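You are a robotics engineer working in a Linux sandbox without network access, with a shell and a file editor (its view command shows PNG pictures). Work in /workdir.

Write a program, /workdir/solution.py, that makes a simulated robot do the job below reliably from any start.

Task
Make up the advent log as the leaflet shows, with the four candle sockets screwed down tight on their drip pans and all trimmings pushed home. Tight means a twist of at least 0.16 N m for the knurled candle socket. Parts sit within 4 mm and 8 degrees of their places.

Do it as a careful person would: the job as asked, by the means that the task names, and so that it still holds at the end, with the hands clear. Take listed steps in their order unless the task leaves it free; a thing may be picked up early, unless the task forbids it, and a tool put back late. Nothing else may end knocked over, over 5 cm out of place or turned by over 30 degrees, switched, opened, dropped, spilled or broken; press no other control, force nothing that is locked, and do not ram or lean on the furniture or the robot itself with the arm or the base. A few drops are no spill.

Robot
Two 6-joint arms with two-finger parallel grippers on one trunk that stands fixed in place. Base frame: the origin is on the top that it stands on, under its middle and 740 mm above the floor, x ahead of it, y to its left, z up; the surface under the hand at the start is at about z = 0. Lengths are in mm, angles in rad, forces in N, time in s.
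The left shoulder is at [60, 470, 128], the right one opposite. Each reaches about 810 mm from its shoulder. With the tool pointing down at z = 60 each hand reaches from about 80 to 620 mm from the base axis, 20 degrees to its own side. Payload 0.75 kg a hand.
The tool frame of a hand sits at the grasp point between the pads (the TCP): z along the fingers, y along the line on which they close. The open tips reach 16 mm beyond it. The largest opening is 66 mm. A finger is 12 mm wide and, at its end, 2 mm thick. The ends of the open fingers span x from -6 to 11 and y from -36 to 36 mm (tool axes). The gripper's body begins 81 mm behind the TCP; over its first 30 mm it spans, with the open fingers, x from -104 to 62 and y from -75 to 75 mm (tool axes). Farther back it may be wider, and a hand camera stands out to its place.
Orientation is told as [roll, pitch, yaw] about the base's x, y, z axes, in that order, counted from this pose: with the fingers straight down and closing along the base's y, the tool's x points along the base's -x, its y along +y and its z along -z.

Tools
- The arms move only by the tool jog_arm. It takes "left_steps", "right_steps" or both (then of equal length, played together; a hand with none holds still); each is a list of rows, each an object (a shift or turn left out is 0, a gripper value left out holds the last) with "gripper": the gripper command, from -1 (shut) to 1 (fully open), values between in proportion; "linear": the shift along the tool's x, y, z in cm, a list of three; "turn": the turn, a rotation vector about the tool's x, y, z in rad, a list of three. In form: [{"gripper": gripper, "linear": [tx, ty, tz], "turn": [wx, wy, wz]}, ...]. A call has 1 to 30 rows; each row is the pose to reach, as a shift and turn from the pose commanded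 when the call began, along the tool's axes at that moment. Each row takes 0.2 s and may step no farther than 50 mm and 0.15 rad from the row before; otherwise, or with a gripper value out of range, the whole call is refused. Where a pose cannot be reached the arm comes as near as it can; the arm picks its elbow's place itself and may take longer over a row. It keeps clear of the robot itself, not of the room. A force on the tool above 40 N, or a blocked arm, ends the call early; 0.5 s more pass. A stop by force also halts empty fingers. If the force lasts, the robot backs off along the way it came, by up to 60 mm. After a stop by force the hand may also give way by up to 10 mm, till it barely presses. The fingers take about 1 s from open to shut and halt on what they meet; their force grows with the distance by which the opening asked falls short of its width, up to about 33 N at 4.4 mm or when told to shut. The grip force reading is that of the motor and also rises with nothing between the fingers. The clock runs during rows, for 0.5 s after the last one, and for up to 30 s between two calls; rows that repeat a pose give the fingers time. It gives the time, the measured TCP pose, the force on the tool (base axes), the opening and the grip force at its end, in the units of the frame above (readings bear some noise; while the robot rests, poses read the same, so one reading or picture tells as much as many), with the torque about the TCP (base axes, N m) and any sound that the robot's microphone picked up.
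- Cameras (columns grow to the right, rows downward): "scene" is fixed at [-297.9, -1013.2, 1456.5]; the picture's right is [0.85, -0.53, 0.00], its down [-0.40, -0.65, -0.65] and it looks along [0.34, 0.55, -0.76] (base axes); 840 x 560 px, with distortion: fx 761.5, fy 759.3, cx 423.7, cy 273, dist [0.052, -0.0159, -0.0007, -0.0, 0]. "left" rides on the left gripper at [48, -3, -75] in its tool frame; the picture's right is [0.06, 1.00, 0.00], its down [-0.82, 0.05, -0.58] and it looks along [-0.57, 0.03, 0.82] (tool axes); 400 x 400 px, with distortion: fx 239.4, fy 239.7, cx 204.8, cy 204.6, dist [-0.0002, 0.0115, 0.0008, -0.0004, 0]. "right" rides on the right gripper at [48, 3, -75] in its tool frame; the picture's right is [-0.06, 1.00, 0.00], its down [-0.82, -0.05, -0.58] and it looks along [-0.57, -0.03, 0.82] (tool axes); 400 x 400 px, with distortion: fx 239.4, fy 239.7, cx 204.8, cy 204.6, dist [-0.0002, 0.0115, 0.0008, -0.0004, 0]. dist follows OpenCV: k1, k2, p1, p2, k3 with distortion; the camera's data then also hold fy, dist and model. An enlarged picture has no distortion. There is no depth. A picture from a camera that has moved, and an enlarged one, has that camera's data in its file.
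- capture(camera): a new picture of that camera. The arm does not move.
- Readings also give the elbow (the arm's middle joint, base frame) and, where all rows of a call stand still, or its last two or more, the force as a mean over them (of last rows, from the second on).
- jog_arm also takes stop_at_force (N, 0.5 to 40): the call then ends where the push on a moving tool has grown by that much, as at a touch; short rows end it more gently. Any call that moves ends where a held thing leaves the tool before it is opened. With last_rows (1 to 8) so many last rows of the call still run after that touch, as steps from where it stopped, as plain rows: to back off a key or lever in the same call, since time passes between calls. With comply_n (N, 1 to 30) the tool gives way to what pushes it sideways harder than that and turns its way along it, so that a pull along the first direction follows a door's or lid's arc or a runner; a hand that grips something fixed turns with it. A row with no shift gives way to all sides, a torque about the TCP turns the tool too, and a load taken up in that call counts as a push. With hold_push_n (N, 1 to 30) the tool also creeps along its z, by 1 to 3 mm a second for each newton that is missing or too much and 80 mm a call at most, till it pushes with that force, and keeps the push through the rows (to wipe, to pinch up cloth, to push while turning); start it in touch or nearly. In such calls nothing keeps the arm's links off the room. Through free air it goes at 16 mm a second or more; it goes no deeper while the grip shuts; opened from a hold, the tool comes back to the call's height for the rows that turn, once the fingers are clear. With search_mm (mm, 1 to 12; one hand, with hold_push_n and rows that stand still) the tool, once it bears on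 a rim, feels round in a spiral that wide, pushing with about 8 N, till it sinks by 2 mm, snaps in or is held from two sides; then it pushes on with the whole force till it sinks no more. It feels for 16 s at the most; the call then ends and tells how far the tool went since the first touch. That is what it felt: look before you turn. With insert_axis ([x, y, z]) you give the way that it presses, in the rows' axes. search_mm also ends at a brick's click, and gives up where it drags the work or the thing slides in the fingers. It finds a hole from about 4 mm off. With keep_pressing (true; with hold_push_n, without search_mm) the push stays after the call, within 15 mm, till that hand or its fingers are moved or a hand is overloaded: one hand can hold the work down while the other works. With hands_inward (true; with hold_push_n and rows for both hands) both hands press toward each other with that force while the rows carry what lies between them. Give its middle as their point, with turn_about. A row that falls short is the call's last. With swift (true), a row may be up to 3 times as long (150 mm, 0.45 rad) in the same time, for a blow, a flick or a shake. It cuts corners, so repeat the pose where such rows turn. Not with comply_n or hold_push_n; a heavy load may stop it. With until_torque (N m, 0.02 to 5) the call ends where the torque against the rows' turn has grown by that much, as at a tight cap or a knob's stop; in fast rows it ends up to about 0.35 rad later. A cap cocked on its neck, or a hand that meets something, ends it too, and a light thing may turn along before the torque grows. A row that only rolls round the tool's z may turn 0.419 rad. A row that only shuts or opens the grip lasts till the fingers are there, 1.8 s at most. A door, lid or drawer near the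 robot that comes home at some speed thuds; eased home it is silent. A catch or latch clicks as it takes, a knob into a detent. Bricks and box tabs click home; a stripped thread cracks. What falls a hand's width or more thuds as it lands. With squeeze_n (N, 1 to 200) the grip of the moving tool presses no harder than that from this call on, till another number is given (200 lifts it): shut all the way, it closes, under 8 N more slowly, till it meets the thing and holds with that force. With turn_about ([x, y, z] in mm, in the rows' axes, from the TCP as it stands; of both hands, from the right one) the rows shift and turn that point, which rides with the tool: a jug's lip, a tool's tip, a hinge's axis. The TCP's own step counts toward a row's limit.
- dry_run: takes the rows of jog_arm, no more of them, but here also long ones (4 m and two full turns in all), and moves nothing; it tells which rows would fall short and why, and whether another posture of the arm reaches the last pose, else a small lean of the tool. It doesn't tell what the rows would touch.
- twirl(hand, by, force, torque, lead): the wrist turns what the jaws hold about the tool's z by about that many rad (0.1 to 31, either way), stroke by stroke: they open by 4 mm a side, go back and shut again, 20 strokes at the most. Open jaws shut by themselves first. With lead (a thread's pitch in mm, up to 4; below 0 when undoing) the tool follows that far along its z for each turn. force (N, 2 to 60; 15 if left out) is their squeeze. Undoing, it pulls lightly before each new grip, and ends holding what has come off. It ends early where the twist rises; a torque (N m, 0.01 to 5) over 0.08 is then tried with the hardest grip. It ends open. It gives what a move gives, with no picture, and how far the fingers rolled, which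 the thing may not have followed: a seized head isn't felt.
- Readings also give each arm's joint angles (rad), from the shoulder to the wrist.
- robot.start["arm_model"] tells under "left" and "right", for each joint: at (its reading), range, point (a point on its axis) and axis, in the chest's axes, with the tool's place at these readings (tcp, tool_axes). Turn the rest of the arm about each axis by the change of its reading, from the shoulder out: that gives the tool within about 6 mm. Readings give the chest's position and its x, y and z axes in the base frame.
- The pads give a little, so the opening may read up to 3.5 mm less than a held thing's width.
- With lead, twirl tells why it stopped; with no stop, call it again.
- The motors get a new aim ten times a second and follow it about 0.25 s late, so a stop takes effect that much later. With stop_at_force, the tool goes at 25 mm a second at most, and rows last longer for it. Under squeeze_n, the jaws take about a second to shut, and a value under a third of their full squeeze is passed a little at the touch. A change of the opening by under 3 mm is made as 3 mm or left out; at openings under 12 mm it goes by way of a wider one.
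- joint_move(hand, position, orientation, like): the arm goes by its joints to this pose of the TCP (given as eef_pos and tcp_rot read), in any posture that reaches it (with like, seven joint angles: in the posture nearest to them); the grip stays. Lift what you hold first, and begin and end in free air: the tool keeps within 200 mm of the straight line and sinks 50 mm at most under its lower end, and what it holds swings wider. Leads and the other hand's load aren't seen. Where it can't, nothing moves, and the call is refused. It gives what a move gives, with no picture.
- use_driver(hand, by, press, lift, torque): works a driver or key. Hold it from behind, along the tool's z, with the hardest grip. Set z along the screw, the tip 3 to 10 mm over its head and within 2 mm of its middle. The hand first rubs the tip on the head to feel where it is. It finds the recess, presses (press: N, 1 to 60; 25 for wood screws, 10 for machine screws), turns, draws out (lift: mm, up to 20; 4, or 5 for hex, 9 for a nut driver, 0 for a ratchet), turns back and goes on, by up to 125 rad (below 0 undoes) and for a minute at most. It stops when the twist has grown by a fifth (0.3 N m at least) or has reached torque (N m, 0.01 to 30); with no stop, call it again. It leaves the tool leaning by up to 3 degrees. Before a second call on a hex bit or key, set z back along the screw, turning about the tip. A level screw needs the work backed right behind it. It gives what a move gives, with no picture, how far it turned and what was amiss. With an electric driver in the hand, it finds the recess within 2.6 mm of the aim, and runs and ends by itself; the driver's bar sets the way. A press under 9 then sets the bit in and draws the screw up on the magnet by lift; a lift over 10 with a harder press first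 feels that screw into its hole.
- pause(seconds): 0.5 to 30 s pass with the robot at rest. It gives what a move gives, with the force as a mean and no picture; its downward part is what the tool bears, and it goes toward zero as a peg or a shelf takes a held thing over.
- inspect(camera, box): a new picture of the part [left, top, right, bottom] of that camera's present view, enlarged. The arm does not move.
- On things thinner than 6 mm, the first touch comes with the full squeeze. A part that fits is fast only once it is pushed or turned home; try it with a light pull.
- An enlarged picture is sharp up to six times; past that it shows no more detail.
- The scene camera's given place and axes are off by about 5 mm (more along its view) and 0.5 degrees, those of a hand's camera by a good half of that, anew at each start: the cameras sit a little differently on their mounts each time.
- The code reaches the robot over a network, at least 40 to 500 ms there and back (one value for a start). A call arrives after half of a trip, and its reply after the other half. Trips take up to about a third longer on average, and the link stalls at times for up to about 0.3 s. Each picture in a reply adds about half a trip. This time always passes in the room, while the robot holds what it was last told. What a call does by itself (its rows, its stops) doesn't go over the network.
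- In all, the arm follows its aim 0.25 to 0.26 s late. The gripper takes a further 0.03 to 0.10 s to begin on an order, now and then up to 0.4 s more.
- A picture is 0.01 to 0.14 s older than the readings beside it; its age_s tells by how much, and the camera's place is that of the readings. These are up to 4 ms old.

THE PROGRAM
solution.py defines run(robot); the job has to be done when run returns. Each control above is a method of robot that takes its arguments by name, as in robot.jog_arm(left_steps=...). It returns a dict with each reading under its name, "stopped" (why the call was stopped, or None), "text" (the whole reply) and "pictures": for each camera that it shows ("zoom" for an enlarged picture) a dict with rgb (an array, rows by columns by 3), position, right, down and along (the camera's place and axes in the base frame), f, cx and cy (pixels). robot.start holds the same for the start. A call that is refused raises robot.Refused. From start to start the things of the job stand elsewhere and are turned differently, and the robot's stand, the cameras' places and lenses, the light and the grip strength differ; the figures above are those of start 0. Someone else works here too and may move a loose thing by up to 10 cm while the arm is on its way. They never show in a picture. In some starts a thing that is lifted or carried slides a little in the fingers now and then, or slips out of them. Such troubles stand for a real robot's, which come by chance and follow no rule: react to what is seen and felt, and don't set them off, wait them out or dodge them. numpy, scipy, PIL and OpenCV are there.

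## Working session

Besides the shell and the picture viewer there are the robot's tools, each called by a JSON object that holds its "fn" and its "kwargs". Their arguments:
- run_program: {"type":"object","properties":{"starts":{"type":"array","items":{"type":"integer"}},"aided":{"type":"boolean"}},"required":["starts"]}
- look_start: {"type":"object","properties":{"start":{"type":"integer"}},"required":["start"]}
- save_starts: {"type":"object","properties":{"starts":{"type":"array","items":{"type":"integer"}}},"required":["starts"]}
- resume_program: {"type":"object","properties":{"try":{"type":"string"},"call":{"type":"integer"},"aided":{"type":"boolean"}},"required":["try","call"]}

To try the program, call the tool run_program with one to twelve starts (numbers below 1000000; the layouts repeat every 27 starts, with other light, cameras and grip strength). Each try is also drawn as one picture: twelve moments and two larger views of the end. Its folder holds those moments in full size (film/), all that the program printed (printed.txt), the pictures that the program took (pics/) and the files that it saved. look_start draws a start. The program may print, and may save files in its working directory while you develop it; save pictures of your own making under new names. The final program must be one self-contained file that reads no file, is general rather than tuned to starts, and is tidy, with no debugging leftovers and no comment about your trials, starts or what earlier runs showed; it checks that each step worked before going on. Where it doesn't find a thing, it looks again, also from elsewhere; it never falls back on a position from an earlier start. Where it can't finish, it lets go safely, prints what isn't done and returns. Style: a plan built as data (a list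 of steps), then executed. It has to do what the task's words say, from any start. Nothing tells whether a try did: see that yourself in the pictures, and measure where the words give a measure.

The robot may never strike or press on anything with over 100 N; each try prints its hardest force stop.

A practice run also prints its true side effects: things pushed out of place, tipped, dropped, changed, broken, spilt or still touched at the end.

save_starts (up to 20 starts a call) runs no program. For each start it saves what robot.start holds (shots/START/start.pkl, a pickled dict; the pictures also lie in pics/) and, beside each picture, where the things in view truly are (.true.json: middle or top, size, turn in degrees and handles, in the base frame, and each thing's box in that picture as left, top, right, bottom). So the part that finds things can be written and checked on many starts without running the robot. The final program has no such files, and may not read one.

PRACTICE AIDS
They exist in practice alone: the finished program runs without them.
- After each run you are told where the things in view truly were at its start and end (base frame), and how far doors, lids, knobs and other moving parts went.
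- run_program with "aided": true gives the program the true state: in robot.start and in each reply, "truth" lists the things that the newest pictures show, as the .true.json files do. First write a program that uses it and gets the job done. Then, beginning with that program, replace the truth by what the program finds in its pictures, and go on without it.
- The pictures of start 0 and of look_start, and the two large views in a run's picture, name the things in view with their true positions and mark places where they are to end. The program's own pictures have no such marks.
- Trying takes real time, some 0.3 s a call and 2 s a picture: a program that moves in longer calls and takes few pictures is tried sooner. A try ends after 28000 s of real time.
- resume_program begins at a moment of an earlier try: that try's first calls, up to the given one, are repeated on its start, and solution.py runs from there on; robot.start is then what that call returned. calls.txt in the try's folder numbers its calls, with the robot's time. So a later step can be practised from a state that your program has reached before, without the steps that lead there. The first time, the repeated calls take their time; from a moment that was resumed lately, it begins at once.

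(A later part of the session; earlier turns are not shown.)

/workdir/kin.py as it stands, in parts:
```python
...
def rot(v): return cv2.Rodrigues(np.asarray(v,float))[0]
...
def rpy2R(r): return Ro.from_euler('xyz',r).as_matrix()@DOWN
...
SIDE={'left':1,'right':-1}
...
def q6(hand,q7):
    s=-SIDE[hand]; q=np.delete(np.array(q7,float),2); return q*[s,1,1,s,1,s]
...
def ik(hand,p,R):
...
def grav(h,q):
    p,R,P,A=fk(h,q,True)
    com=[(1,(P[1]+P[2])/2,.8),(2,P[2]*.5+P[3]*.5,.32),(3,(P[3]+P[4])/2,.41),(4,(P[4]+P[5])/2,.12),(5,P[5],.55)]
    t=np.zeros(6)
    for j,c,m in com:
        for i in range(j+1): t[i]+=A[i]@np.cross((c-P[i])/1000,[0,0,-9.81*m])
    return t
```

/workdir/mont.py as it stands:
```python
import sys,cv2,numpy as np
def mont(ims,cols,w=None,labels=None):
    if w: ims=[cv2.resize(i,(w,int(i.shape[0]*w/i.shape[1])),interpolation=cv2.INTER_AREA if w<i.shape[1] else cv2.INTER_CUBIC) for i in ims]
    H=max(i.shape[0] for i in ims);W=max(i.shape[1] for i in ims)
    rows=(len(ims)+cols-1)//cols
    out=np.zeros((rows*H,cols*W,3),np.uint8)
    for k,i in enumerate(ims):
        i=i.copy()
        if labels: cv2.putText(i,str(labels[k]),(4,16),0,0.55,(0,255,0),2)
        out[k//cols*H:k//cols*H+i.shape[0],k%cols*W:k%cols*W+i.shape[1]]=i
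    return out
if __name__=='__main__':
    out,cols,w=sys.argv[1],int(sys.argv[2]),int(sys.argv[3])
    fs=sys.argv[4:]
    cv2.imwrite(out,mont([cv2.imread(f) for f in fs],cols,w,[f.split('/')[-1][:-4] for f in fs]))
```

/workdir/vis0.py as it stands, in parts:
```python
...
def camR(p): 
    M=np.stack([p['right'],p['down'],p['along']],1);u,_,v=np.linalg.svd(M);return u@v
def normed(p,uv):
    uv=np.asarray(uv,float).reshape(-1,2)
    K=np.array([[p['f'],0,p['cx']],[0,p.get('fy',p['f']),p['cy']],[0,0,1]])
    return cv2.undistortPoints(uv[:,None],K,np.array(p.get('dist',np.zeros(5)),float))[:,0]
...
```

View /workdir/v/a.png

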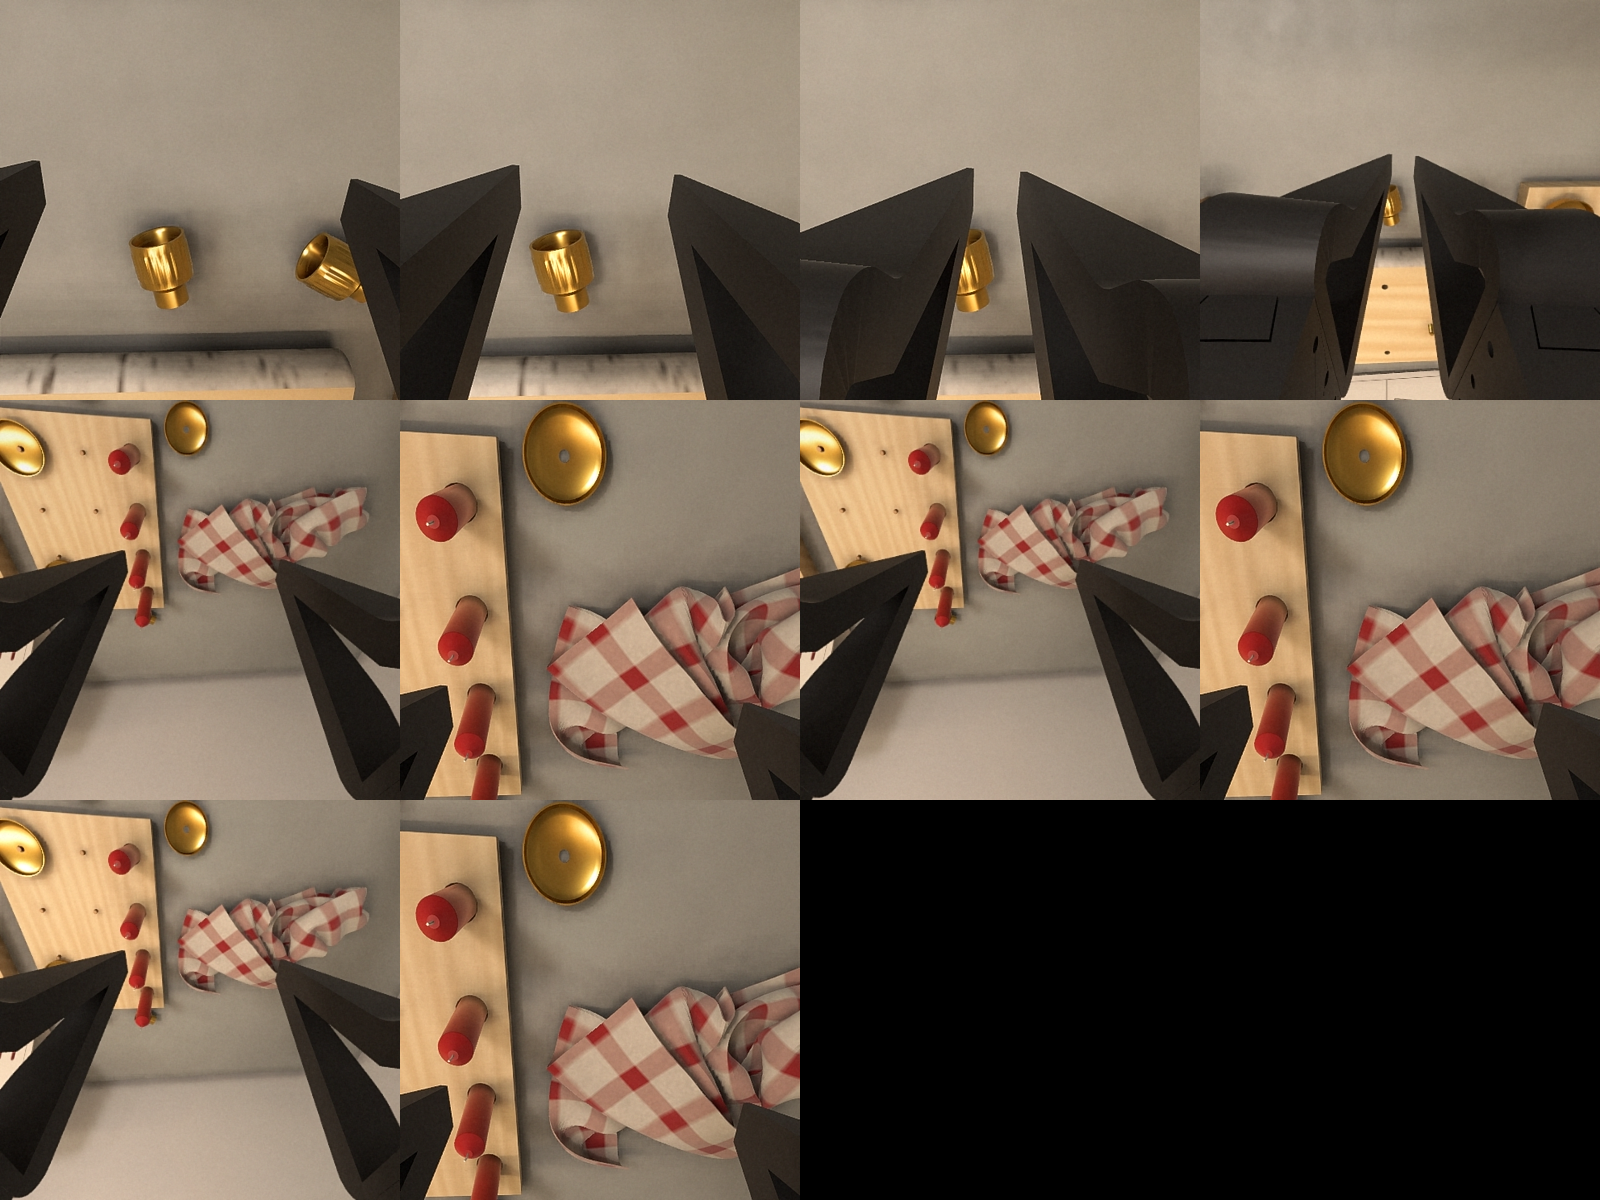

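View /workdir/v/b.png

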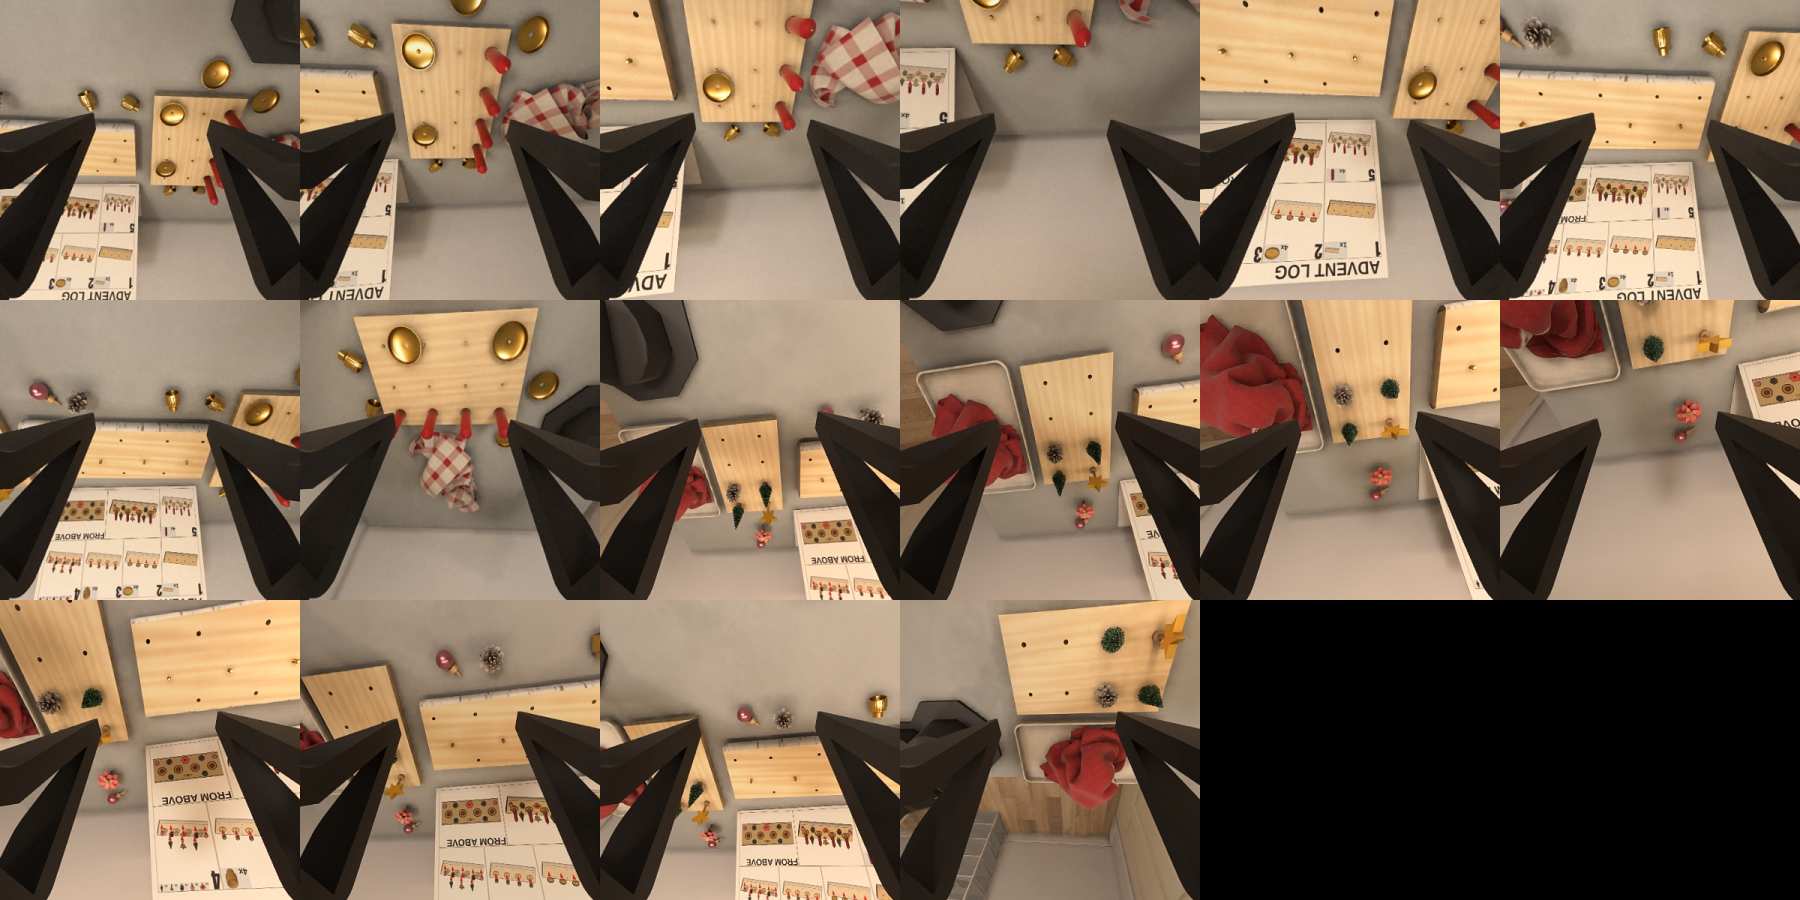

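```bash
cd /workdir; cat > fr.py <<'E'
from kin import *
import pickle
for mode in ('cmd','measlin','meas'):
  DD=[]
  for s in (1,2,3,5,6,7):
    rec=pickle.load(open(f'runs/006_start{s}/rec.pkl','rb'))
    for h in SIDE:
        D=[];last=None
        for n,k,r,t,c in rec:
            if h+'_joint angles' not in r: continue
            q=q6(h,r[h+'_joint angles'])
            if n=='joint_move' and k['hand']==h:
                pc,Rc=c[h];j=0
                if last is not None and ik(h,pc,Rc) is not None: D.append(np.r_[np.degrees(ik(h,pc,Rc)-q),np.degrees(q-last),grav(h,q),0,s])
            if n=='jog_arm' and h+'_steps' in k and 'linear' in k[h+'_steps'][0] and last is not None:
                row=k[h+'_steps'][-1];j+=1
                A=Rc if mode=='cmd' else Rm;B=Rm if mode=='meas' else Rc
                pc=pc+A@np.array(row['linear'])*10;Rc=rot(B@row['turn'])@Rc
                qc=ik(h,pc,Rc)
                if qc is not None: D.append(np.r_[np.degrees(qc-q),np.degrees(q-last),grav(h,q),j,s])
            last=q;Rm=rpy2R(r[h+'_tcp_rot'])
        DD+=D
  D=np.array(DD)
  for jj in ([0],[1],[2,3],[4,5]):
    o=f'{mode} {jj} '
    for j in range(6):
        for sg in (1,-1):
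            m=(D[:,6+j]*sg>.4)&np.isin(D[:,18],jj);e=D[m,j];g=D[m,12+j]
            if j in(1,):
                a=np.polyfit(g-5,e,1);o+=f'{a[1]:.2f}{a[0]:+.2f}g({(e-np.polyval(a,g-5)).std():.2f}) '
            else: o+=f'{e.mean():.2f}({e.std():.2f}) '
        o+='| '
    print(o)
E
python3 fr.py
```

```text
cmd [0] 0.24(0.10) -0.22(0.12) | -0.08-0.04g(0.22) -2.11-0.29g(0.20) | 0.11(0.15) -0.91(0.25) | 0.12(0.17) -0.15(0.17) | 0.28(0.20) -0.29(0.20) | 0.31(0.18) -0.26(0.20) | 
cmd [1] 0.13(0.16) -0.21(0.15) | -0.11-0.08g(0.14) -2.14-0.30g(0.15) | 0.09(0.20) -0.83(0.22) | 0.24(0.16) -0.14(0.19) | 0.19(0.25) -0.41(0.16) | 0.20(0.25) -0.26(0.24) | 
cmd [2, 3] 0.16(0.22) -0.15(0.20) | -0.14-0.09g(0.14) -2.15-0.28g(0.17) | 0.10(0.23) -0.83(0.21) | 0.23(0.22) -0.15(0.21) | 0.12(0.19) -0.38(0.20) | 0.23(0.29) -0.26(0.30) | 
cmd [4, 5] 0.16(0.18) -0.20(0.17) | -0.13-0.11g(0.16) -2.02-0.26g(0.19) | 0.07(0.20) -0.89(0.26) | 0.20(0.17) -0.13(0.21) | 0.21(0.22) -0.36(0.19) | 0.11(0.24) -0.16(0.27) | 
measlin [0] 0.24(0.10) -0.22(0.12) | -0.08-0.04g(0.22) -2.11-0.29g(0.20) | 0.11(0.15) -0.91(0.25) | 0.12(0.17) -0.15(0.17) | 0.28(0.20) -0.29(0.20) | 0.31(0.18) -0.26(0.20) | 
measlin [1] 0.13(0.16) -0.22(0.16) | -0.21-0.10g(0.15) -1.99-0.27g(0.18) | 0.08(0.28) -0.84(0.28) | 0.24(0.17) -0.14(0.19) | 0.24(0.28) -0.45(0.18) | 0.20(0.25) -0.27(0.25) | 
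measlin [2, 3] 0.16(0.22) -0.15(0.20) | -0.35-0.13g(0.16) -2.20-0.28g(0.26) | 0.17(0.23) -0.76(0.25) | 0.23(0.21) -0.16(0.22) | 0.15(0.19) -0.36(0.22) | 0.22(0.28) -0.25(0.31) | 
measlin [4, 5] 0.17(0.19) -0.21(0.17) | -0.35-0.13g(0.23) -2.06-0.22g(0.31) | 0.22(0.36) -0.78(0.46) | 0.20(0.17) -0.12(0.22) | 0.29(0.30) -0.36(0.24) | 0.12(0.24) -0.16(0.28) | 
meas [0] 0.24(0.10) -0.22(0.12) | -0.08-0.04g(0.22) -2.11-0.29g(0.20) | 0.11(0.15) -0.91(0.25) | 0.12(0.17) -0.15(0.17) | 0.28(0.20) -0.29(0.20) | 0.31(0.18) -0.26(0.20) | 
meas [1] 0.08(0.19) -0.17(0.18) | -0.21-0.10g(0.16) -1.99-0.27g(0.19) | 0.08(0.26) -0.85(0.28) | 0.19(0.23) -0.08(0.26) | 0.24(0.27) -0.45(0.18) | 0.28(0.30) -0.34(0.30) | 
meas [2, 3] 0.15(0.25) -0.11(0.23) | -0.35-0.13g(0.16) -2.20-0.28g(0.26) | 0.17(0.23) -0.76(0.26) | 0.19(0.34) -0.17(0.28) | 0.15(0.20) -0.37(0.21) | 0.30(0.37) -0.28(0.35) | 
meas [4, 5] 0.15(0.21) -0.17(0.18) | -0.36-0.14g(0.23) -2.06-0.22g(0.31) | 0.22(0.38) -0.77(0.46) | 0.16(0.22) -0.10(0.30) | 0.28(0.30) -0.36(0.26) | 0.18(0.32) -0.18(0.33) | 
```

```bash
cd /workdir; cat > fing.py <<'E'
from vis0 import *
def corners(p):
    g=cv2.GaussianBlur(p['rgb'].astype('f').mean(2),(0,0),.7)
    big=cv2.resize(g,None,fx=4,fy=4,interpolation=cv2.INTER_CUBIC)
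    th=(np.median(g[20:120])+np.percentile(g,8)+15)/2
    lab,n=ni.label(big<th);out=[]
    for side,seed in ((-1,(0,1000)),(1,(1599,1000))):
        l=lab[seed[1],seed[0]];m=(lab==l).astype('u1')
        c=max(cv2.findContours(m,cv2.RETR_EXTERNAL,cv2.CHAIN_APPROX_NONE)[0],key=len)[:,0].astype(float);c=(c+.5)/4-.5
        c=c[(c[:,0]>2)&(c[:,0]<397)]
        A=c[np.argmin(c[:,1]+side*.6*c[:,0])]
        def line(m):
            v=cv2.fitLine(c[m].astype('f'),cv2.DIST_HUBER,0,.01,.01).ravel();return np.cross([v[2],v[3],1],[v[2]+v[0],v[3]+v[1],1])
        d=c-A
        top=line((side*d[:,0]>5)&(side*d[:,0]<35)&(d[:,1]<25));tip=line((d[:,1]>6)&(d[:,1]<34)&(side*d[:,0]<3));lo=line((d[:,1]>50)&(d[:,1]<100)&(side*d[:,0]<d[:,1]*.5-10))
        X=lambda a,b:(lambda x:x[:2]/x[2])(np.cross(a,b))
        out.append([X(top,tip),X(tip,lo),X(lo,[0,1,-390]),X(top,[1,0,-(A[0]+side*35)])])
    return np.array(out)
res=[]
for s in (1,2,3,5,6,7):
    rec=pickle.load(open(f'runs/006_start{s}/rec.pkl','rb'));last=None
    for i,(n,k,r,t,c) in enumerate(rec):
        if 'left_eef_pos' in r: last=r
        if t=='fingz':
            h=k['camera'];p=r['pictures']['zoom'];gap=last[h+'_finger_gap']
            if gap<20: continue
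            C=corners(p);Rt=rpy2R(last[h+'_tcp_rot']);Rc=Rt.T@camR(p);c0=Rt.T@(p['position']-last[h+'_eef_pos'])
            o=f'{s}{h[0]} {gap} c0 {c0.round(1)}'
            for j in range(2):
                d=np.c_[normed(p,C[:,j]),[1,1]]@Rc.T
                # solve camera y and depths: points at y=-+gap/2 with equal x,z
                d=d/d[:,2:]; t=gap/(d[1,1]-d[0,1]); P=(d[0]+d[1])/2*t
                o+=f'  {(c0+P).round(1)} dx {(d[1,0]-d[0,0])*t:.2f}'
                if j==0: res.append([gap,*(c0+P)])
                else: res[-1]+=list(c0+P)
            d=np.c_[normed(p,C[1,2]),[1]]@Rc.T;d=d[0];o+=f' {(c0+d*(gap/2+res[-1][2]-c0[1])/d[1]).round(1)}'
            if s<3: print(o)
res=np.array(res)
for m in (res[:,0]>60,res[:,0]<60): print(np.median(res[m],0),res[m].mean(0),res[m].std(0))
E
python3 fing.py
```

```text
Traceback (most recent call last):
  File "/workdir/fing.py", line 27, in <module>
    C=corners(p);Rt=rpy2R(last[h+'_tcp_rot']);Rc=Rt.T@camR(p);c0=Rt.T@(p['position']-last[h+'_eef_pos'])
  File "/workdir/fing.py", line 15, in corners
    top=line((side*d[:,0]>5)&(side*d[:,0]<35)&(d[:,1]<25));tip=line((d[:,1]>6)&(d[:,1]<34)&(side*d[:,0]<3));lo=line((d[:,1]>50)&(d[:,1]<100)&(side*d[:,0]<d[:,1]*.5-10))
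                                                                                                               ~~~~^^^^^^^^^^^^^^^^^^^^^^^^^^^^^^^^^^^^^^^^^^^^^^^^^^^^^
  File "/workdir/fing.py", line 13, in line
    v=cv2.fitLine(c[m].astype('f'),cv2.DIST_HUBER,0,.01,.01).ravel();return np.cross([v[2],v[3],1],[v[2]+v[0],v[3]+v[1],1])
      ~~~~~~~~~~~^^^^^^^^^^^^^^^^^^^^^^^^^^^^^^^^^^^^^^^^^^^
cv2.error: OpenCV(4.12.0) /io/opencv/modules/imgproc/src/linefit.cpp:50: error: (-215:Assertion failed) count > 0 in function 'fitLine2D_wods'
```

```bash
cd /workdir; python3 - <<'E'
s=open('fing.py').read()
s=s.replace("l=lab[seed[1],seed[0]];m=(lab==l).astype('u1')","col=lab[:,seed[0]];l=np.bincount(col[col>0]).argmax();m=(lab==l).astype('u1')")
s=s.replace("C=corners(p);Rt","\n            try: C=corners(p)\n            except Exception: print('bad',s,h,gap);continue\n            Rt")
open('fing.py','w').write(s)
E
python3 fing.py
```

```text
bad 1 left 66.0
bad 1 left 33.0
bad 1 left 66.0
1r 66.0 c0 [ 48.4   2.8 -74.9]  [ 9.5  2.  17.8] dx 0.42  [17.1  2.1 17.6] dx 36.07 [-45.5  35.    4.4]
1r 33.0 c0 [ 48.4   3.1 -75. ]  [ 9.5  2.3 17.6] dx 0.24  [-1.2  2.2 18.1] dx 0.31 [ -2.9  18.8 -31.7]
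1r 66.0 c0 [ 48.3   2.5 -74.8]  [ 9.4  1.7 17.8] dx 0.34  [ 0.   1.7 18. ] dx 2.51 [-19.1  34.7 -18.4]
bad 2 left 65.9
bad 2 left 33.1
bad 2 left 65.9
bad 2 right 65.9
2r 33.1 c0 [ 48.3   1.9 -74.6]  [ 7.9  1.  19. ] dx 0.16  [-2.7  0.9 19.2] dx 0.18 [ -4.2  17.5 -30.4]
2r 65.5 c0 [ 48.3   2.1 -74.8]  [ 329.4 -163.9 -465.5] dx -224.72  [ 279.  -120.8 -340.1] dx -172.92 [ 293.4 -131.2 -278.5]
bad 3 left 65.9
bad 3 left 33.0
bad 3 right 65.9
bad 3 right 33.0
bad 3 right 65.9
bad 5 left 66.0
bad 5 left 32.9
bad 5 left 65.8
bad 5 right 32.9
bad 6 left 66.0
bad 6 left 32.9
bad 6 left 65.8
bad 6 right 66.0
bad 6 right 32.9
bad 6 right 65.8
bad 7 left 66.0
bad 7 left 33.0
bad 7 left 66.0
bad 7 right 33.0
[66.     8.492 -0.616 17.687 -2.022 -0.651 17.677] [ 65.925  47.832 -20.52  -42.57   34.726 -15.131 -26.783] [  0.164 106.435  54.212 159.849  92.56   39.962 118.442]
[33.05   8.725  1.643 18.257 -1.92   1.571 18.619] [33.05   8.725  1.643 18.257 -1.92   1.571 18.619] [0.05  0.825 0.667 0.696 0.735 0.669 0.562]
```

```bash
mkdir -p /workdir/src; cd /workdir
cat > src/a_geometry.py <<'E'
import itertools
import math
from dataclasses import dataclass, field

import cv2
import numpy as np
from scipy import ndimage
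from scipy.optimize import least_squares
from scipy.spatial.transform import Rotation

# ---------------------------------------------------------------- geometry

X, Y, Z = np.eye(3)
DOWN = np.diag([-1.0, 1.0, -1.0])
rad = np.radians


class Trouble(Exception):
    """A step did not work out."""


def norm(v):
    return np.linalg.norm(v, axis=-1)


def unit(v):
    v = np.asarray(v, float)
    return v / np.maximum(norm(v), 1e-12)[..., None]


def turn(vector):
    """Rotation matrix of a rotation vector, or of each one in a stack."""
    vector = np.array(vector, float)
    if vector.ndim == 1:
        return cv2.Rodrigues(vector)[0]
    return Rotation.from_rotvec(vector).as_matrix()


def turn_vector(matrix):
    return Rotation.from_matrix(matrix).as_rotvec()


def turn_onto(a, b):
    """The least rotation that takes direction a to direction b."""
    axis = np.cross(a, b)
    if norm(axis) < 1e-9:
        axis = np.cross(a, [0.3, 0.5, 0.8])
    return turn(unit(axis) * angle_between(a, b))


def angle_between(a, b):
    return np.arccos(np.clip(np.sum(unit(a) * unit(b), -1), -1, 1))


def frame(rotation=np.eye(3), position=(0, 0, 0)):
    """A 4 x 4 pose, or a stack of them."""
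    rotation, position = np.asarray(rotation, float), np.asarray(position, float)
    pose = np.zeros(np.broadcast_shapes(rotation.shape[:-2], position.shape[:-1]) + (4, 4))
    pose[..., :3, :3], pose[..., :3, 3], pose[..., 3, 3] = rotation, position, 1
    return pose


def inverse(pose):
    back = np.swapaxes(pose[..., :3, :3], -1, -2)
    return frame(back, -(back @ pose[..., :3, 3:])[..., 0])


def apply(pose, points):
    """Points given in a pose's axes, in the outer frame."""
    points = np.asarray(points, float)
    if points.ndim == 1:
        return pose[..., :3, :3] @ points + pose[..., :3, 3]
    return points @ np.swapaxes(pose[..., :3, :3], -1, -2) + pose[..., None, :3, 3]


def shifted(pose, shift):
    pose = np.array(pose)
    pose[..., :3, 3] += shift
    return pose


def nudged(pose, change):
    """The pose shifted by change[:3] and turned about its origin by change[3:]."""
    return frame(turn(change[3:6]) @ pose[:3, :3], pose[:3, 3] + change[:3])


def flat(x, y, yaw, z=0.0):
    return frame(turn(Z * yaw), (x, y, z))


def between(a, b, fractions):
    """Poses on the straight way from a to b."""
    t = np.asarray(fractions, float)[:, None]
    spin = turn_vector(b[:3, :3] @ a[:3, :3].T)
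    return frame(turn(t * spin) @ a[:3, :3], a[:3, 3] + t * (b[:3, 3] - a[:3, 3]))


# -------------------------------------------------------------- kinematics

SIDES = {"left": 1, "right": -1}
JOINT_AXES = (2, 1, 1, 2, 1, 2)
LINKS = np.array([[0, 0, 0], [0, 0, 0], [59.55, 0, 300], [0, 0, 200], [0, 0, 100], [0, 0, 104.8]])
TOOL_LENGTH = 95.0
LINK_MASSES = (0.8, 0.32, 0.41, 0.12, 0.55)


class Chain:
    """One arm's joints: waist, shoulder, elbow, forearm roll, wrist pitch, wrist roll."""

    def __init__(self, name, start):
        model = start["arm_model"][name]
        self.shoulder = np.round(np.add(start["chest position"], model["point"][1]))
        self.signs = np.where(np.equal(JOINT_AXES, 2), -SIDES[name], 1)
        limits = np.delete(np.array(model["range"]), 2, 0) * self.signs[:, None]
        self.low, self.high = limits.min(1), limits.max(1)

    def from_reading(self, angles):
        return np.delete(np.asarray(angles, float), 2) * self.signs

    def to_reading(self, q):
        return np.insert(q * self.signs, 2, 0.0)

    def forward(self, q):
        """The tool pose, and each joint's place and axis."""
        q = np.asarray(q, float)
        rotation = np.broadcast_to(np.eye(3), q.shape[:-1] + (3, 3))
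        place, places, axes = self.shoulder, [], []
        for j, k in enumerate(JOINT_AXES):
            place = place + rotation @ LINKS[j]
            places.append(place)
            axes.append(rotation[..., k])
            a, b = (k + 1) % 3, (k + 2) % 3
            cos, sin = np.cos(q[..., j, None]), np.sin(q[..., j, None])
            old, rotation = rotation, rotation.copy()
            rotation[..., a] = cos * old[..., a] + sin * old[..., b]
            rotation[..., b] = cos * old[..., b] - sin * old[..., a]
        tool = frame(rotation, place + rotation[..., 2] * TOOL_LENGTH)
        return tool, np.stack(places, -2), np.stack(axes, -2)

    def tool(self, q):
        return self.forward(q)[0]

    def solve(self, tool, like=None):
        """Joint angles for tool poses, with the wrist as in `like`; NaN beyond reach."""
        rotation = tool[..., :3, :3]
        wrist = tool[..., :3, 3] - rotation[..., 2] * (LINKS[5, 2] + TOOL_LENGTH) - self.shoulder
        upper, fore = norm(LINKS[2]), LINKS[3, 2] + LINKS[4, 2]
        crook = math.atan2(LINKS[2, 0], LINKS[2, 2])
        cos = (norm(wrist) ** 2 - upper ** 2 - fore ** 2) / (2 * upper * fore)
        bend = np.arccos(np.where(np.abs(cos) < 1, cos, np.nan))
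        waist = np.arctan2(wrist[..., 1], wrist[..., 0])
        lean = (np.arctan2(norm(wrist[..., :2]), wrist[..., 2])
                - np.arctan2(fore * np.sin(bend), upper + fore * np.cos(bend)))
        cw, sw, cp, sp = np.cos(waist), np.sin(waist), np.cos(lean + bend), np.sin(lean + bend)
        forearm = np.stack([np.stack([cw * cp, sw * cp, -sp], -1), np.stack([-sw, cw, 0 * cw], -1),
                            np.stack([cw * sp, sw * sp, cp], -1)], -2)
        m = forearm @ rotation
        roll = np.arctan2(m[..., 1, 2], m[..., 0, 2])
        flip = np.where(np.cos(roll - (0 if like is None else like[..., 3])) < 0, -1, 1)
        return np.stack([waist, lean - crook, bend + crook,
                         np.arctan2(flip * m[..., 1, 2], flip * m[..., 0, 2]),
                         flip * np.arccos(np.clip(m[..., 2, 2], -1, 1)),
                         np.arctan2(flip * m[..., 2, 1], -flip * m[..., 2, 0])], -1)

    def load(self, q):
        """The torque that gravity puts on each joint (N m)."""
        _, places, axes = self.forward(q)
        centres = (places[..., 1:, :] + places[..., [2, 3, 4, 5, 5], :]) / 2
        torque = np.zeros(np.shape(q))
        for link, mass in enumerate(LINK_MASSES):
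            lever = centres[..., link, None, :] - places[..., :link + 2, :]
            axis = axes[..., :link + 2, :]
            moment = axis[..., 1] * lever[..., 0] - axis[..., 0] * lever[..., 1]
            torque[..., :link + 2] += moment * mass * 9.81e-3
        return torque

    def within_limits(self, q, spare):
        return np.all((q > self.low + spare) & (q < self.high - spare), -1)
E
cat > src/b_arm.py <<'E'

# --------------------------------------------------------------------- arms

OPEN = 66.0
FLEX = np.zeros(6)


class Arm:
    """A soft arm. Poses are true ones: joint errors and friction are taken out here.

    `q` holds the joint readings and `aim` the angles last commanded.
    """

    def __init__(self, robot, name):
        self.robot, self.name, self.side = robot, name, SIDES[name]
        self.chain = Chain(name, robot.start)
        self.zero, self.flex = np.zeros(6), FLEX.copy()
        self.read(robot.start)
        self.aim = self.q.copy()
        self.learnt = np.zeros((2, 6))
        self.heading = np.zeros(6)
        picture = robot.start["pictures"][name]
        self.lens = picture["f"], picture["cx"], picture["cy"], picture["rgb"].shape[0]
        self.mount = inverse(self.chain.tool(self.q)) @ given_camera(picture)
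        self.held = None

    def read(self, reply):
        self.q = self.chain.from_reading(reply[self.name + "_joint angles"])
        self.gap = reply[self.name + "_finger_gap"]
        self.force = np.array(reply[self.name + "_wrist_force"])
        self.torque = np.array(reply[self.name + "_ft_torque"])
        self.reply = reply
        return reply

    def true_angles(self, q=None):
        q = self.q if q is None else q
        return q + self.zero + self.flex * self.chain.load(q)

    def read_angles(self, true):
        return true - self.zero - self.flex * self.chain.load(true - self.zero)

    @property
    def pose(self):
        return self.chain.tool(self.true_angles())

    @property
    def camera(self):
        return self.pose @ self.mount

    def lead(self, q, heading):
        """How far the aim must lie from q for joints that slide that way (-1 to 1)."""
        load = self.chain.load(q)[..., 1, None]
        shoulder = np.eye(6)[1]
        rising = rad([0.19, 0.35, 0.10, 0.20, 0.20, 0.22] - 0.09 * load * shoulder) + self.learnt[0]
        falling = rad([-0.19, -0.70, -0.86, -0.15, -0.35, -0.22] - 0.285 * load * shoulder) + self.learnt[1]
        return (rising + falling) / 2 + heading * (rising - falling) / 2

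    def learn(self, before):
        """Take each joint's friction from where a free move has just left it."""
        moved = self.q - before
        self.heading = np.where(np.abs(moved) > rad(0.15), np.sign(moved), 0)
        surprise = np.clip(self.aim - self.q - self.lead(self.q, self.heading), -rad(0.4), rad(0.4))
        self.learnt += 0.6 * surprise * np.array([self.heading > 0, self.heading < 0])
        self.learnt = np.clip(self.learnt, -rad(0.6), rad(0.6))

    def swing(self, true):
        """Go by the joints to these true angles, through free air."""
        goal = self.read_angles(true)
        aim = goal + self.lead(goal, np.clip((goal - self.q) / rad(0.5), -1, 1))
        tool = self.chain.tool(aim)
        try:
            self.read(self.robot.joint_move(
                hand=self.name, position=tool[:3, 3].tolist(), like=self.chain.to_reading(aim).tolist(),
                orientation=Rotation.from_matrix(tool[:3, :3] @ DOWN).as_euler("xyz").tolist()))
        except self.robot.Refused as why:
            raise Trouble(f"the {self.name} arm refused a move: {why}") from None
        self.aim = aim
        self.check()

    def check(self):
        if self.reply["stopped"]:
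            self.resync()
            raise Trouble(f"the {self.name} arm was stopped: {self.reply['stopped']}")

    def resync(self):
        """Reckon the aim anew after a call that has changed it by itself."""
        self.aim = self.q + self.lead(self.q, 0)

    def command(self, aims, **options):
        """Run through these commanded joint angles, one a row."""
        steps = inverse(self.chain.tool(self.aim)) @ self.chain.tool(np.array(aims))
        rows = [{"linear": (step[:3, 3] / 10).tolist(), "turn": turn_vector(step[:3, :3]).tolist()}
                for step in steps]
        self.jog(rows, **options)
        self.aim = np.array(aims[-1])

    def jog(self, rows, **options):
        try:
            return self.read(self.robot.jog_arm(**{self.name + "_steps": rows}, **options))
        except self.robot.Refused as why:
            raise Trouble(f"the {self.name} arm refused a step: {why}") from None

    def glide(self, target, step=12.0, free=True, start=None, **options):
        """Go straight to a pose in rows of `step` mm, with the friction made up for."""
        start = self.pose if start is None else start
        length = norm(target[:3, 3] - start[:3, 3])
        swivel = norm(turn_vector(target[:3, :3] @ start[:3, :3].T))
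        count = min(28, max(1, math.ceil(length / step), math.ceil(swivel / 0.09)))
        before, like = self.q, self.true_angles()
        path = self.read_angles(self.chain.solve(between(start, target, np.linspace(0, 1, count + 1)), like))
        if not np.isfinite(path).all():
            raise Trouble(f"the {self.name} arm cannot reach there")
        aims, aim, at = [], self.aim, path[0]
        for goal in path[1:]:
            moving = np.abs(goal - at) > rad(0.06)
            aim = np.where(moving, goal + self.lead(goal, np.sign(goal - at)), aim)
            at = np.where(moving, goal, at)
            aims.append(aim)
        self.command(aims + aims[-1:], **options)
        self.check()
        if free:
            self.learn(before)

    def settle(self, target, tolerance=0.5, tries=5):
        """Close in on a pose in free air; gives the miss that is left (mm)."""
        goal = self.read_angles(self.chain.solve(target, self.true_angles()))
        for _ in range(tries):
            miss = goal - self.q
            if self.miss(target) < tolerance:
                break
            way = np.sign(miss) * (np.abs(miss) > rad(0.06))
            sliding = way * (self.aim - self.q - self.lead(self.q, 0.7 * way)) > 0
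            aim = np.where(sliding, self.aim + miss, goal + self.lead(goal, way) - way * rad(0.05))
            before = self.q
            self.command([np.where(way != 0, aim, self.aim)] * 2)
            self.check()
            self.learn(before)
        return self.miss(target)

    def miss(self, target):
        pose = self.pose
        swivel = norm(turn_vector(target[:3, :3] @ pose[:3, :3].T))
        return math.hypot(norm(target[:3, 3] - pose[:3, 3]), 60 * swivel)

    def fingers(self, gap, squeeze=None):
        """Set the opening (mm); gives the opening that is reached."""
        options = {} if squeeze is None else {"squeeze_n": squeeze}
        self.jog([{"gripper": float(np.clip(2 * gap / OPEN - 1, -1, 1))}], **options)
        return self.gap

    def look(self, point=None, radius=0.0):
        """A picture of the whole view, or enlarged about a ball of this radius."""
        f, cx, cy, size = self.lens
        box = [0, 0, size, size]
        if point is not None:
            x, y, depth = apply(inverse(self.camera), point)
            half = int(np.clip(f * radius / max(depth, 1) * (1 + (x * x + y * y) / depth ** 2) ** 0.5, 45, size / 2))
            u, v = (int(np.clip(c + f * t / max(depth, 1), half, size - half)) for c, t in ((cx, x), (cy, y)))
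            box = [u - half, v - half, u + half, v + half]
        picture = self.robot.inspect(camera=self.name, box=box)["pictures"]["zoom"]
        return View(picture, self)


def given_camera(picture):
    u, _, vt = np.linalg.svd(np.stack([picture["right"], picture["down"], picture["along"]], 1))
    return frame(u @ vt, picture["position"])


class View:
    """A picture from a hand camera, with the joint readings at which it was taken."""

    def __init__(self, picture, arm):
        self.rgb = np.asarray(picture["rgb"])
        self.f, self.centre = picture["f"], np.array([picture["cx"], picture["cy"]])
        self.arm, self.gap = arm, arm.gap
        self.q = arm.chain.solve(given_camera(picture) @ inverse(arm.given_mount), arm.q) if 0 else arm.q.copy()
        self.place()

    def place(self):
        self.tool = self.arm.chain.tool(self.arm.true_angles(self.q))
        self.pose = self.tool @ self.arm.mount

    def project(self, points):
        local = (np.asarray(points, float) - self.pose[:3, 3]) @ self.pose[:3, :3]
        return self.centre + self.f * local[..., :2] / np.maximum(local[..., 2:], 1.0)

    def rays(self, pixels):
        plane = (np.asarray(pixels, float) - self.centre) / self.f
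        return unit(np.concatenate([plane, np.ones_like(plane[..., :1])], -1)) @ self.pose[:3, :3].T

    def on_level(self, pixels, height):
        rays, eye = self.rays(pixels), self.pose[:3, 3]
        return eye + rays * (height - eye[2]) / np.minimum(rays[..., 2:], -1e-3)
E
sed -i 's/        self.q = arm.chain.solve(given_camera(picture).*/        self.q = arm.q.copy()/' src/b_arm.py
cat > build.py <<'E'
import glob,sys
parts=sorted(glob.glob('/workdir/src/*.py'))
lib=''.join(open(p).read() for p in parts)
open('/workdir/lib.py','w').write(lib)
if len(sys.argv)>1:
    open('/workdir/solution.py','w').write(lib+'\n\n'+open('/workdir/devtools.py').read()+'\n\n'+open(sys.argv[1]).read())
else: open('/workdir/solution.py','w').write(lib)
E
cat > devtools.py <<'E'
import pickle, time, traceback
np.set_printoptions(precision=2,suppress=True,linewidth=170)
class Rec:
    def __init__(self,robot):
        self.r=robot;self.start=robot.start;self.Refused=robot.Refused;self.log=[];self.tag=None;self.n=0;self.truth=robot.start.get('truth')
    def __getattr__(self,name):
        def f(**k):
            self.n+=1
            r=getattr(self.r,name)(**k);self.log.append((name,k,r,self.tag,self.n));self.truth=r.get('truth',self.truth);return r
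        return f
    def save(self): pickle.dump((self.start,self.log),open('rec.pkl','wb'))
def run(robot):
    robot=Rec(robot);t=time.time()
    try: dev(robot)
    except BaseException: print(traceback.format_exc()[-1500:])
    robot.save();open('log.txt','w').write('\n'.join(LOG));print('real %.0f s, cpu %.0f'%(time.time()-t,time.process_time()))
LOG=[]
def say(*a): LOG.append(' '.join(str(x) for x in a))
E
cat > x1.py <<'E'
def aim_camera(arm,eye,target,top,row=0.3):
    z=unit(np.subtract(target,eye));y=-unit(np.array(top,float)-z*(z@top));R=np.stack([np.cross(y,z),y,z],1)@turn(X*-row)
    return frame(R,eye)@inverse(arm.mount)
def dev(robot):
    L,R=Arm(robot,'left'),Arm(robot,'right')
    def go(a,T):
        q=a.chain.solve(T)
        if not a.chain.within_limits(q,.05): return False
        try: a.swing(q)
        except Trouble as e: say(e);return False
        return True
    park=lambda a:go(a,frame(DOWN,[280,470*a.side,300]))
    park(L);park(R)
    rng=np.random.default_rng(3)
    for a in (L,R):
        n=0;robot.tag='cal'
        while n<14:
            yaw=rng.uniform(-2.2,2.2);tl=rng.uniform(0,.9)*(n%2);az=rng.uniform(-1.2,1.2)-a.side*.8
            Rt=turn(Z*az)@turn(-Y*tl)@turn(Z*(yaw-az))@DOWN
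            tgt=np.array([370,30+a.side*rng.uniform(0,260),35])
            p=tgt-Rt@[-.33,0,.94]*rng.uniform(250,400)-Rt@[48,0,-75]
            if p[2]<190 or p[0]>400 or p[0]<150: continue
            if go(a,frame(Rt,p)):
                n+=1;a.look();robot.capture(camera=a.name)
                if n==3: robot.tag='zoomtest';robot.inspect(camera=a.name,box=[100,0,300,200]);robot.tag='cal'
        robot.tag='servo'
        for k in range(6):
            while 1:
                T=frame(turn(Z*rng.uniform(-1.5,1.5))@turn(Y*rng.uniform(-.5,.5))@DOWN,[rng.uniform(200,400),a.side*rng.uniform(0,300),240])
                q=a.chain.solve(T)
                if q[2]>.55 and go(a,T): break
            o=[a.miss(T)];T=shifted(T,[0,0,-60]);a.glide(T);o.append(a.miss(T))
            o+=[a.settle(T,.3,1) for i in range(4)]
            T=shifted(T,[0,0,-12]);a.glide(T,4);say(a.name,np.array(o),'down',a.pose[:3,3]-T[:3,3])
        go(a,frame(turn(Y*.3)@DOWN,[170,a.side*130,170]));robot.tag='fing';a.look();a.look(apply(a.pose,[0,0,10]),42)
        park(a)
    robot.tag='grip'
    go(L,aim_camera(L,[230,230,250],[260,-80,250],-Z))
    for yaw in (0,np.pi/2,-np.pi/2):
        go(R,frame(turn(Z*yaw)@DOWN,[260,-80,190]));L.look([260,-80,260],130)
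    R.fingers(20);L.look([260,-80,240],90);go(R,frame(DOWN,[260,-80,190]));L.look([260,-80,240],90);R.fingers(66)
    park(L);park(R)
    robot.tag='part'
    for t in robot.start['truth']:
        c=np.array(t['centre']);a=L if c[1]>60 else R
        if t['name'].startswith('red') and c[0]>270 or c[0]>600 or c[0]<150: continue
        for side in ((0,1) if t['tilt']<5 and c[0]<420 else (0,)):
            d=unit([*(c[:2]-a.chain.shoulder[:2]),0])
            T=aim_camera(a,c-d*(15,170)[side]+Z*(240,170)[side],c,-d)
            if side and T[2,3]<150: T=shifted(T,Z*(150-T[2,3]))
            if go(a,shifted(T,Z*60)) and go(a,T): robot.tag='part '+t['name'];a.look(c,75);go(a,shifted(T,Z*60))
        if a is L and t['name'].startswith('brass') : pass
        park(a)
E
python3 build.py x1.py; python3 -c "import solution"
```

```text
(no output)
```

{"fn": "run_program", "kwargs": {"starts": [5,13], "aided": true}}

```text
start 5: the program ran to its end; ended at 297 s after 274 calls; force stops 0; side effects: none; picture: runs/007_start5/film.png
truly, at the start (base frame, mm): brass drip pan middle [262.0, 289.0, 24.0], turned -90.0 degrees; red advent candle middle [262.0, 413.0, 56.0], turned -90.0 degrees; brass drip pan middle [253.0, 43.0, 6.0], turned 180.0 degrees; red advent candle middle [330.0, 413.0, 56.0], turned -90.0 degrees; brass drip pan middle [212.0, 209.0, 6.0], turned 64.0 degrees; red advent candle middle [398.0, 413.0, 56.0], turned -90.0 degrees; brass drip pan middle [374.0, 272.0, 24.0], turned 79.0 degrees; red advent candle middle [466.0, 413.0, 56.0], turned -90.0 degrees; mini fir tree middle [490.0, -126.0, 14.0], turned -168.0 degrees; mini fir tree middle [385.0, -211.0, 14.0], turned 65.0 degrees; gold star pick middle [521.0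, -241.0, 7.0], turned -158.0 degrees; pine cone pick middle [636.0, -296.0, 34.0], turned -24.0 degrees; pine cone pick middle [398.0, -355.0, 40.0], turned -90.0 degrees; pink bauble pick middle [195.0, -101.0, 11.0], turned 150.0 degrees; pink bauble pick middle [330.0, -355.0, 35.0], turned -90.0 degrees; poinsettia pick middle [197.0, -322.0, 25.0], turned 77.0 degrees
truly, at the end (base frame, mm): brass drip pan middle [262.0, 289.0, 24.0], turned -90.0 degrees; red advent candle middle [262.0, 413.0, 56.0], turned -90.0 degrees; brass drip pan middle [253.0, 43.0, 6.0], turned 180.0 degrees; red advent candle middle [330.0, 413.0, 56.0], turned -90.0 degrees; brass drip pan middle [212.0, 209.0, 6.0], turned 64.0 degrees; red advent candle middle [398.0, 413.0, 56.0], turned -90.0 degrees; brass drip pan middle [374.0, 272.0, 24.0], turned 79.0 degrees; red advent candle middle [466.0, 413.0, 56.0], turned -90.0 degrees; mini fir tree middle [490.0, -126.0, 14.0], turned -168.0 degrees; mini fir tree middle [385.0, -211.0, 14.0], turned 65.0 degrees; gold star pick middle [521.0, -241.0, 7.0], turned -158.0 degrees; pine cone pick middle [636.0, -296.0, 34.0], turned -24.0 degrees; pine cone pick middle [398.0, -355.0, 40.0], turned -90.0 degrees; pink bauble pick middle [195.0, -101.0, 11.0], turned 150.0 degrees; pink bauble pick middle [330.0, -355.0, 35.0], turned -90.0 degrees; poinsettia pick middle [197.0, -322.0, 25.0], turned 77.0 degrees
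real 242 s, cpu 2

start 13: the program ran to its end; ended at 346 s after 275 calls; force stops 0; side effects: none; picture: runs/007_start13/film.png
truly, at the start (base frame, mm): brass drip pan middle [252.0, 284.0, 24.0], turned -88.0 degrees; red advent candle middle [248.0, 408.0, 56.0], turned -88.0 degrees; brass drip pan middle [351.0, 274.0, 24.0], turned 40.0 degrees; red advent candle middle [316.0, 410.0, 56.0], turned -88.0 degrees; brass drip pan middle [206.0, 169.0, 6.0], turned -37.0 degrees; red advent candle middle [384.0, 412.0, 56.0], turned -88.0 degrees; brass drip pan middle [455.0, 290.0, 24.0], turned -88.0 degrees; red advent candle middle [452.0, 414.0, 56.0], turned -88.0 degrees; mini fir tree middle [445.0, -338.0, 54.0], turned -89.0 degrees; mini fir tree middle [376.0, -259.0, 54.0], turned -89.0 degrees; gold star pick middle [444.0, -258.0, 52.0], turned -89.0 degrees; pine cone pick middle [308.0, -260.0, 40.0], turned -89.0 degrees; pine cone pick middle [544.0, -378.0, 34.0], turned -87.0 degrees; pink bauble pick middle [251.0, -200.0, 11.0], turned 142.0 degrees; pink bauble pick middle [584.0, -297.0, 11.0], turned 128.0 degrees; poinsettia pick middle [241.0, -340.0, 31.0], turned -89.0 degrees
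truly, at the end (base frame, mm): brass drip pan middle [252.0, 284.0, 24.0], turned -88.0 degrees; red advent candle middle [248.0, 408.0, 56.0], turned -88.0 degrees; brass drip pan middle [351.0, 274.0, 24.0], turned 40.0 degrees; red advent candle middle [316.0, 410.0, 56.0], turned -88.0 degrees; brass drip pan middle [206.0, 169.0, 6.0], turned -37.0 degrees; red advent candle middle [384.0, 412.0, 56.0], turned -88.0 degrees; brass drip pan middle [455.0, 290.0, 24.0], turned -88.0 degrees; red advent candle middle [452.0, 414.0, 56.0], turned -88.0 degrees; mini fir tree middle [445.0, -338.0, 54.0], turned -89.0 degrees; mini fir tree middle [376.0, -259.0, 54.0], turned -89.0 degrees; gold star pick middle [444.0, -258.0, 52.0], turned -89.0 degrees; pine cone pick middle [308.0, -260.0, 40.0], turned -89.0 degrees; pine cone pick middle [544.0, -378.0, 34.0], turned -87.0 degrees; pink bauble pick middle [251.0, -200.0, 11.0], turned 142.0 degrees; pink bauble pick middle [584.0, -297.0, 11.0], turned 128.0 degrees; poinsettia pick middle [241.0, -340.0, 31.0], turned -89.0 degrees
real 262 s, cpu 2
```

```bash
cd /workdir; cat runs/007_start5/log.txt; echo; cat runs/007_start13/log.txt | tail -8; python3 - <<'E'
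import pickle,cv2,sys
sys.path.insert(0,'/workdir')
from mont import mont
S,rec=pickle.load(open('/workdir/runs/007_start5/rec.pkl','rb'))
S,rec2=pickle.load(open('/workdir/runs/007_start13/rec.pkl','rb'))
g=lambda rec,f:[r['pictures']['zoom']['rgb'][...,::-1] for n,k,r,t,c in rec if n=='inspect' and f(t)]
cv2.imwrite('/workdir/v/a.png',mont(g(rec,lambda t:t=='grip')+g(rec,lambda t:t=='fing')[:1],3,500))
cv2.imwrite('/workdir/v/b.png',mont(g(rec,lambda t:t[:4]=='part')[-12:]+g(rec2,lambda t:t[:4]=='part')[-12:],6,300))
E
```

```text
left [0.5  1.57 1.17 1.13 0.68 1.17] down [-0.69 -0.3  -0.83]
left [2.07 1.77 0.78 1.32 2.87 1.59] down [-0.48  1.32 -1.6 ]
left [0.99 1.01 1.23 1.07 0.45 1.29] down [-0.02  0.45 -0.  ]
left [1.93 1.74 1.96 1.48 1.   1.26] down [1.62 1.69 1.58]
left [2.1  1.42 0.64 2.08 3.82 2.55] down [-0.97  0.37 -1.16]
left [0.61 1.09 2.72 0.92 1.29 1.03] down [-0.15 -0.01  0.03]
right [0.75 2.71 1.51 4.19 2.55 2.53] down [0.92 0.79 1.01]
right [1.68 1.74 0.98 2.42 0.91 0.55] down [-0.3 -0.7 -1. ]
right [0.41 2.02 3.81 0.87 1.94 1.44] down [-0.02  0.76  0.97]
right [2.02 1.65 3.6  0.95 3.03 1.26] down [ 0.4   0.1  -0.66]
right [2.6  0.82 0.97 1.11 1.34 1.5 ] down [ 1.44 -1.05  0.89]
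right [1.5  1.74 2.88 2.48 2.24 1.03] down [-0.83 -0.83  1.47]
left [1.69 0.72 0.72 0.43 0.8  1.42] down [ 1.78 -0.85  0.77]
left [0.84 3.95 3.4  2.4  1.41 3.93] down [ 1.34 -0.96  0.74]
right [0.81 2.39 0.74 0.83 0.52 2.01] down [ 0.21  0.09 -0.61]
right [0.17 1.68 1.71 1.55 2.06 1.83] down [-0.67 -0.52  0.65]
right [1.95 3.77 2.81 1.97 1.77 2.25] down [ 1.05 -0.63  0.29]
right [1.98 0.45 1.39 0.94 0.89 0.87] down [-1.08  0.49  0.55]
right [3.02 2.29 3.53 0.51 2.86 2.29] down [-1.03 -0.44 -0.12]
right [0.88 0.48 4.34 1.59 0.83 2.16] down [-0.22  0.31  2.26]
```

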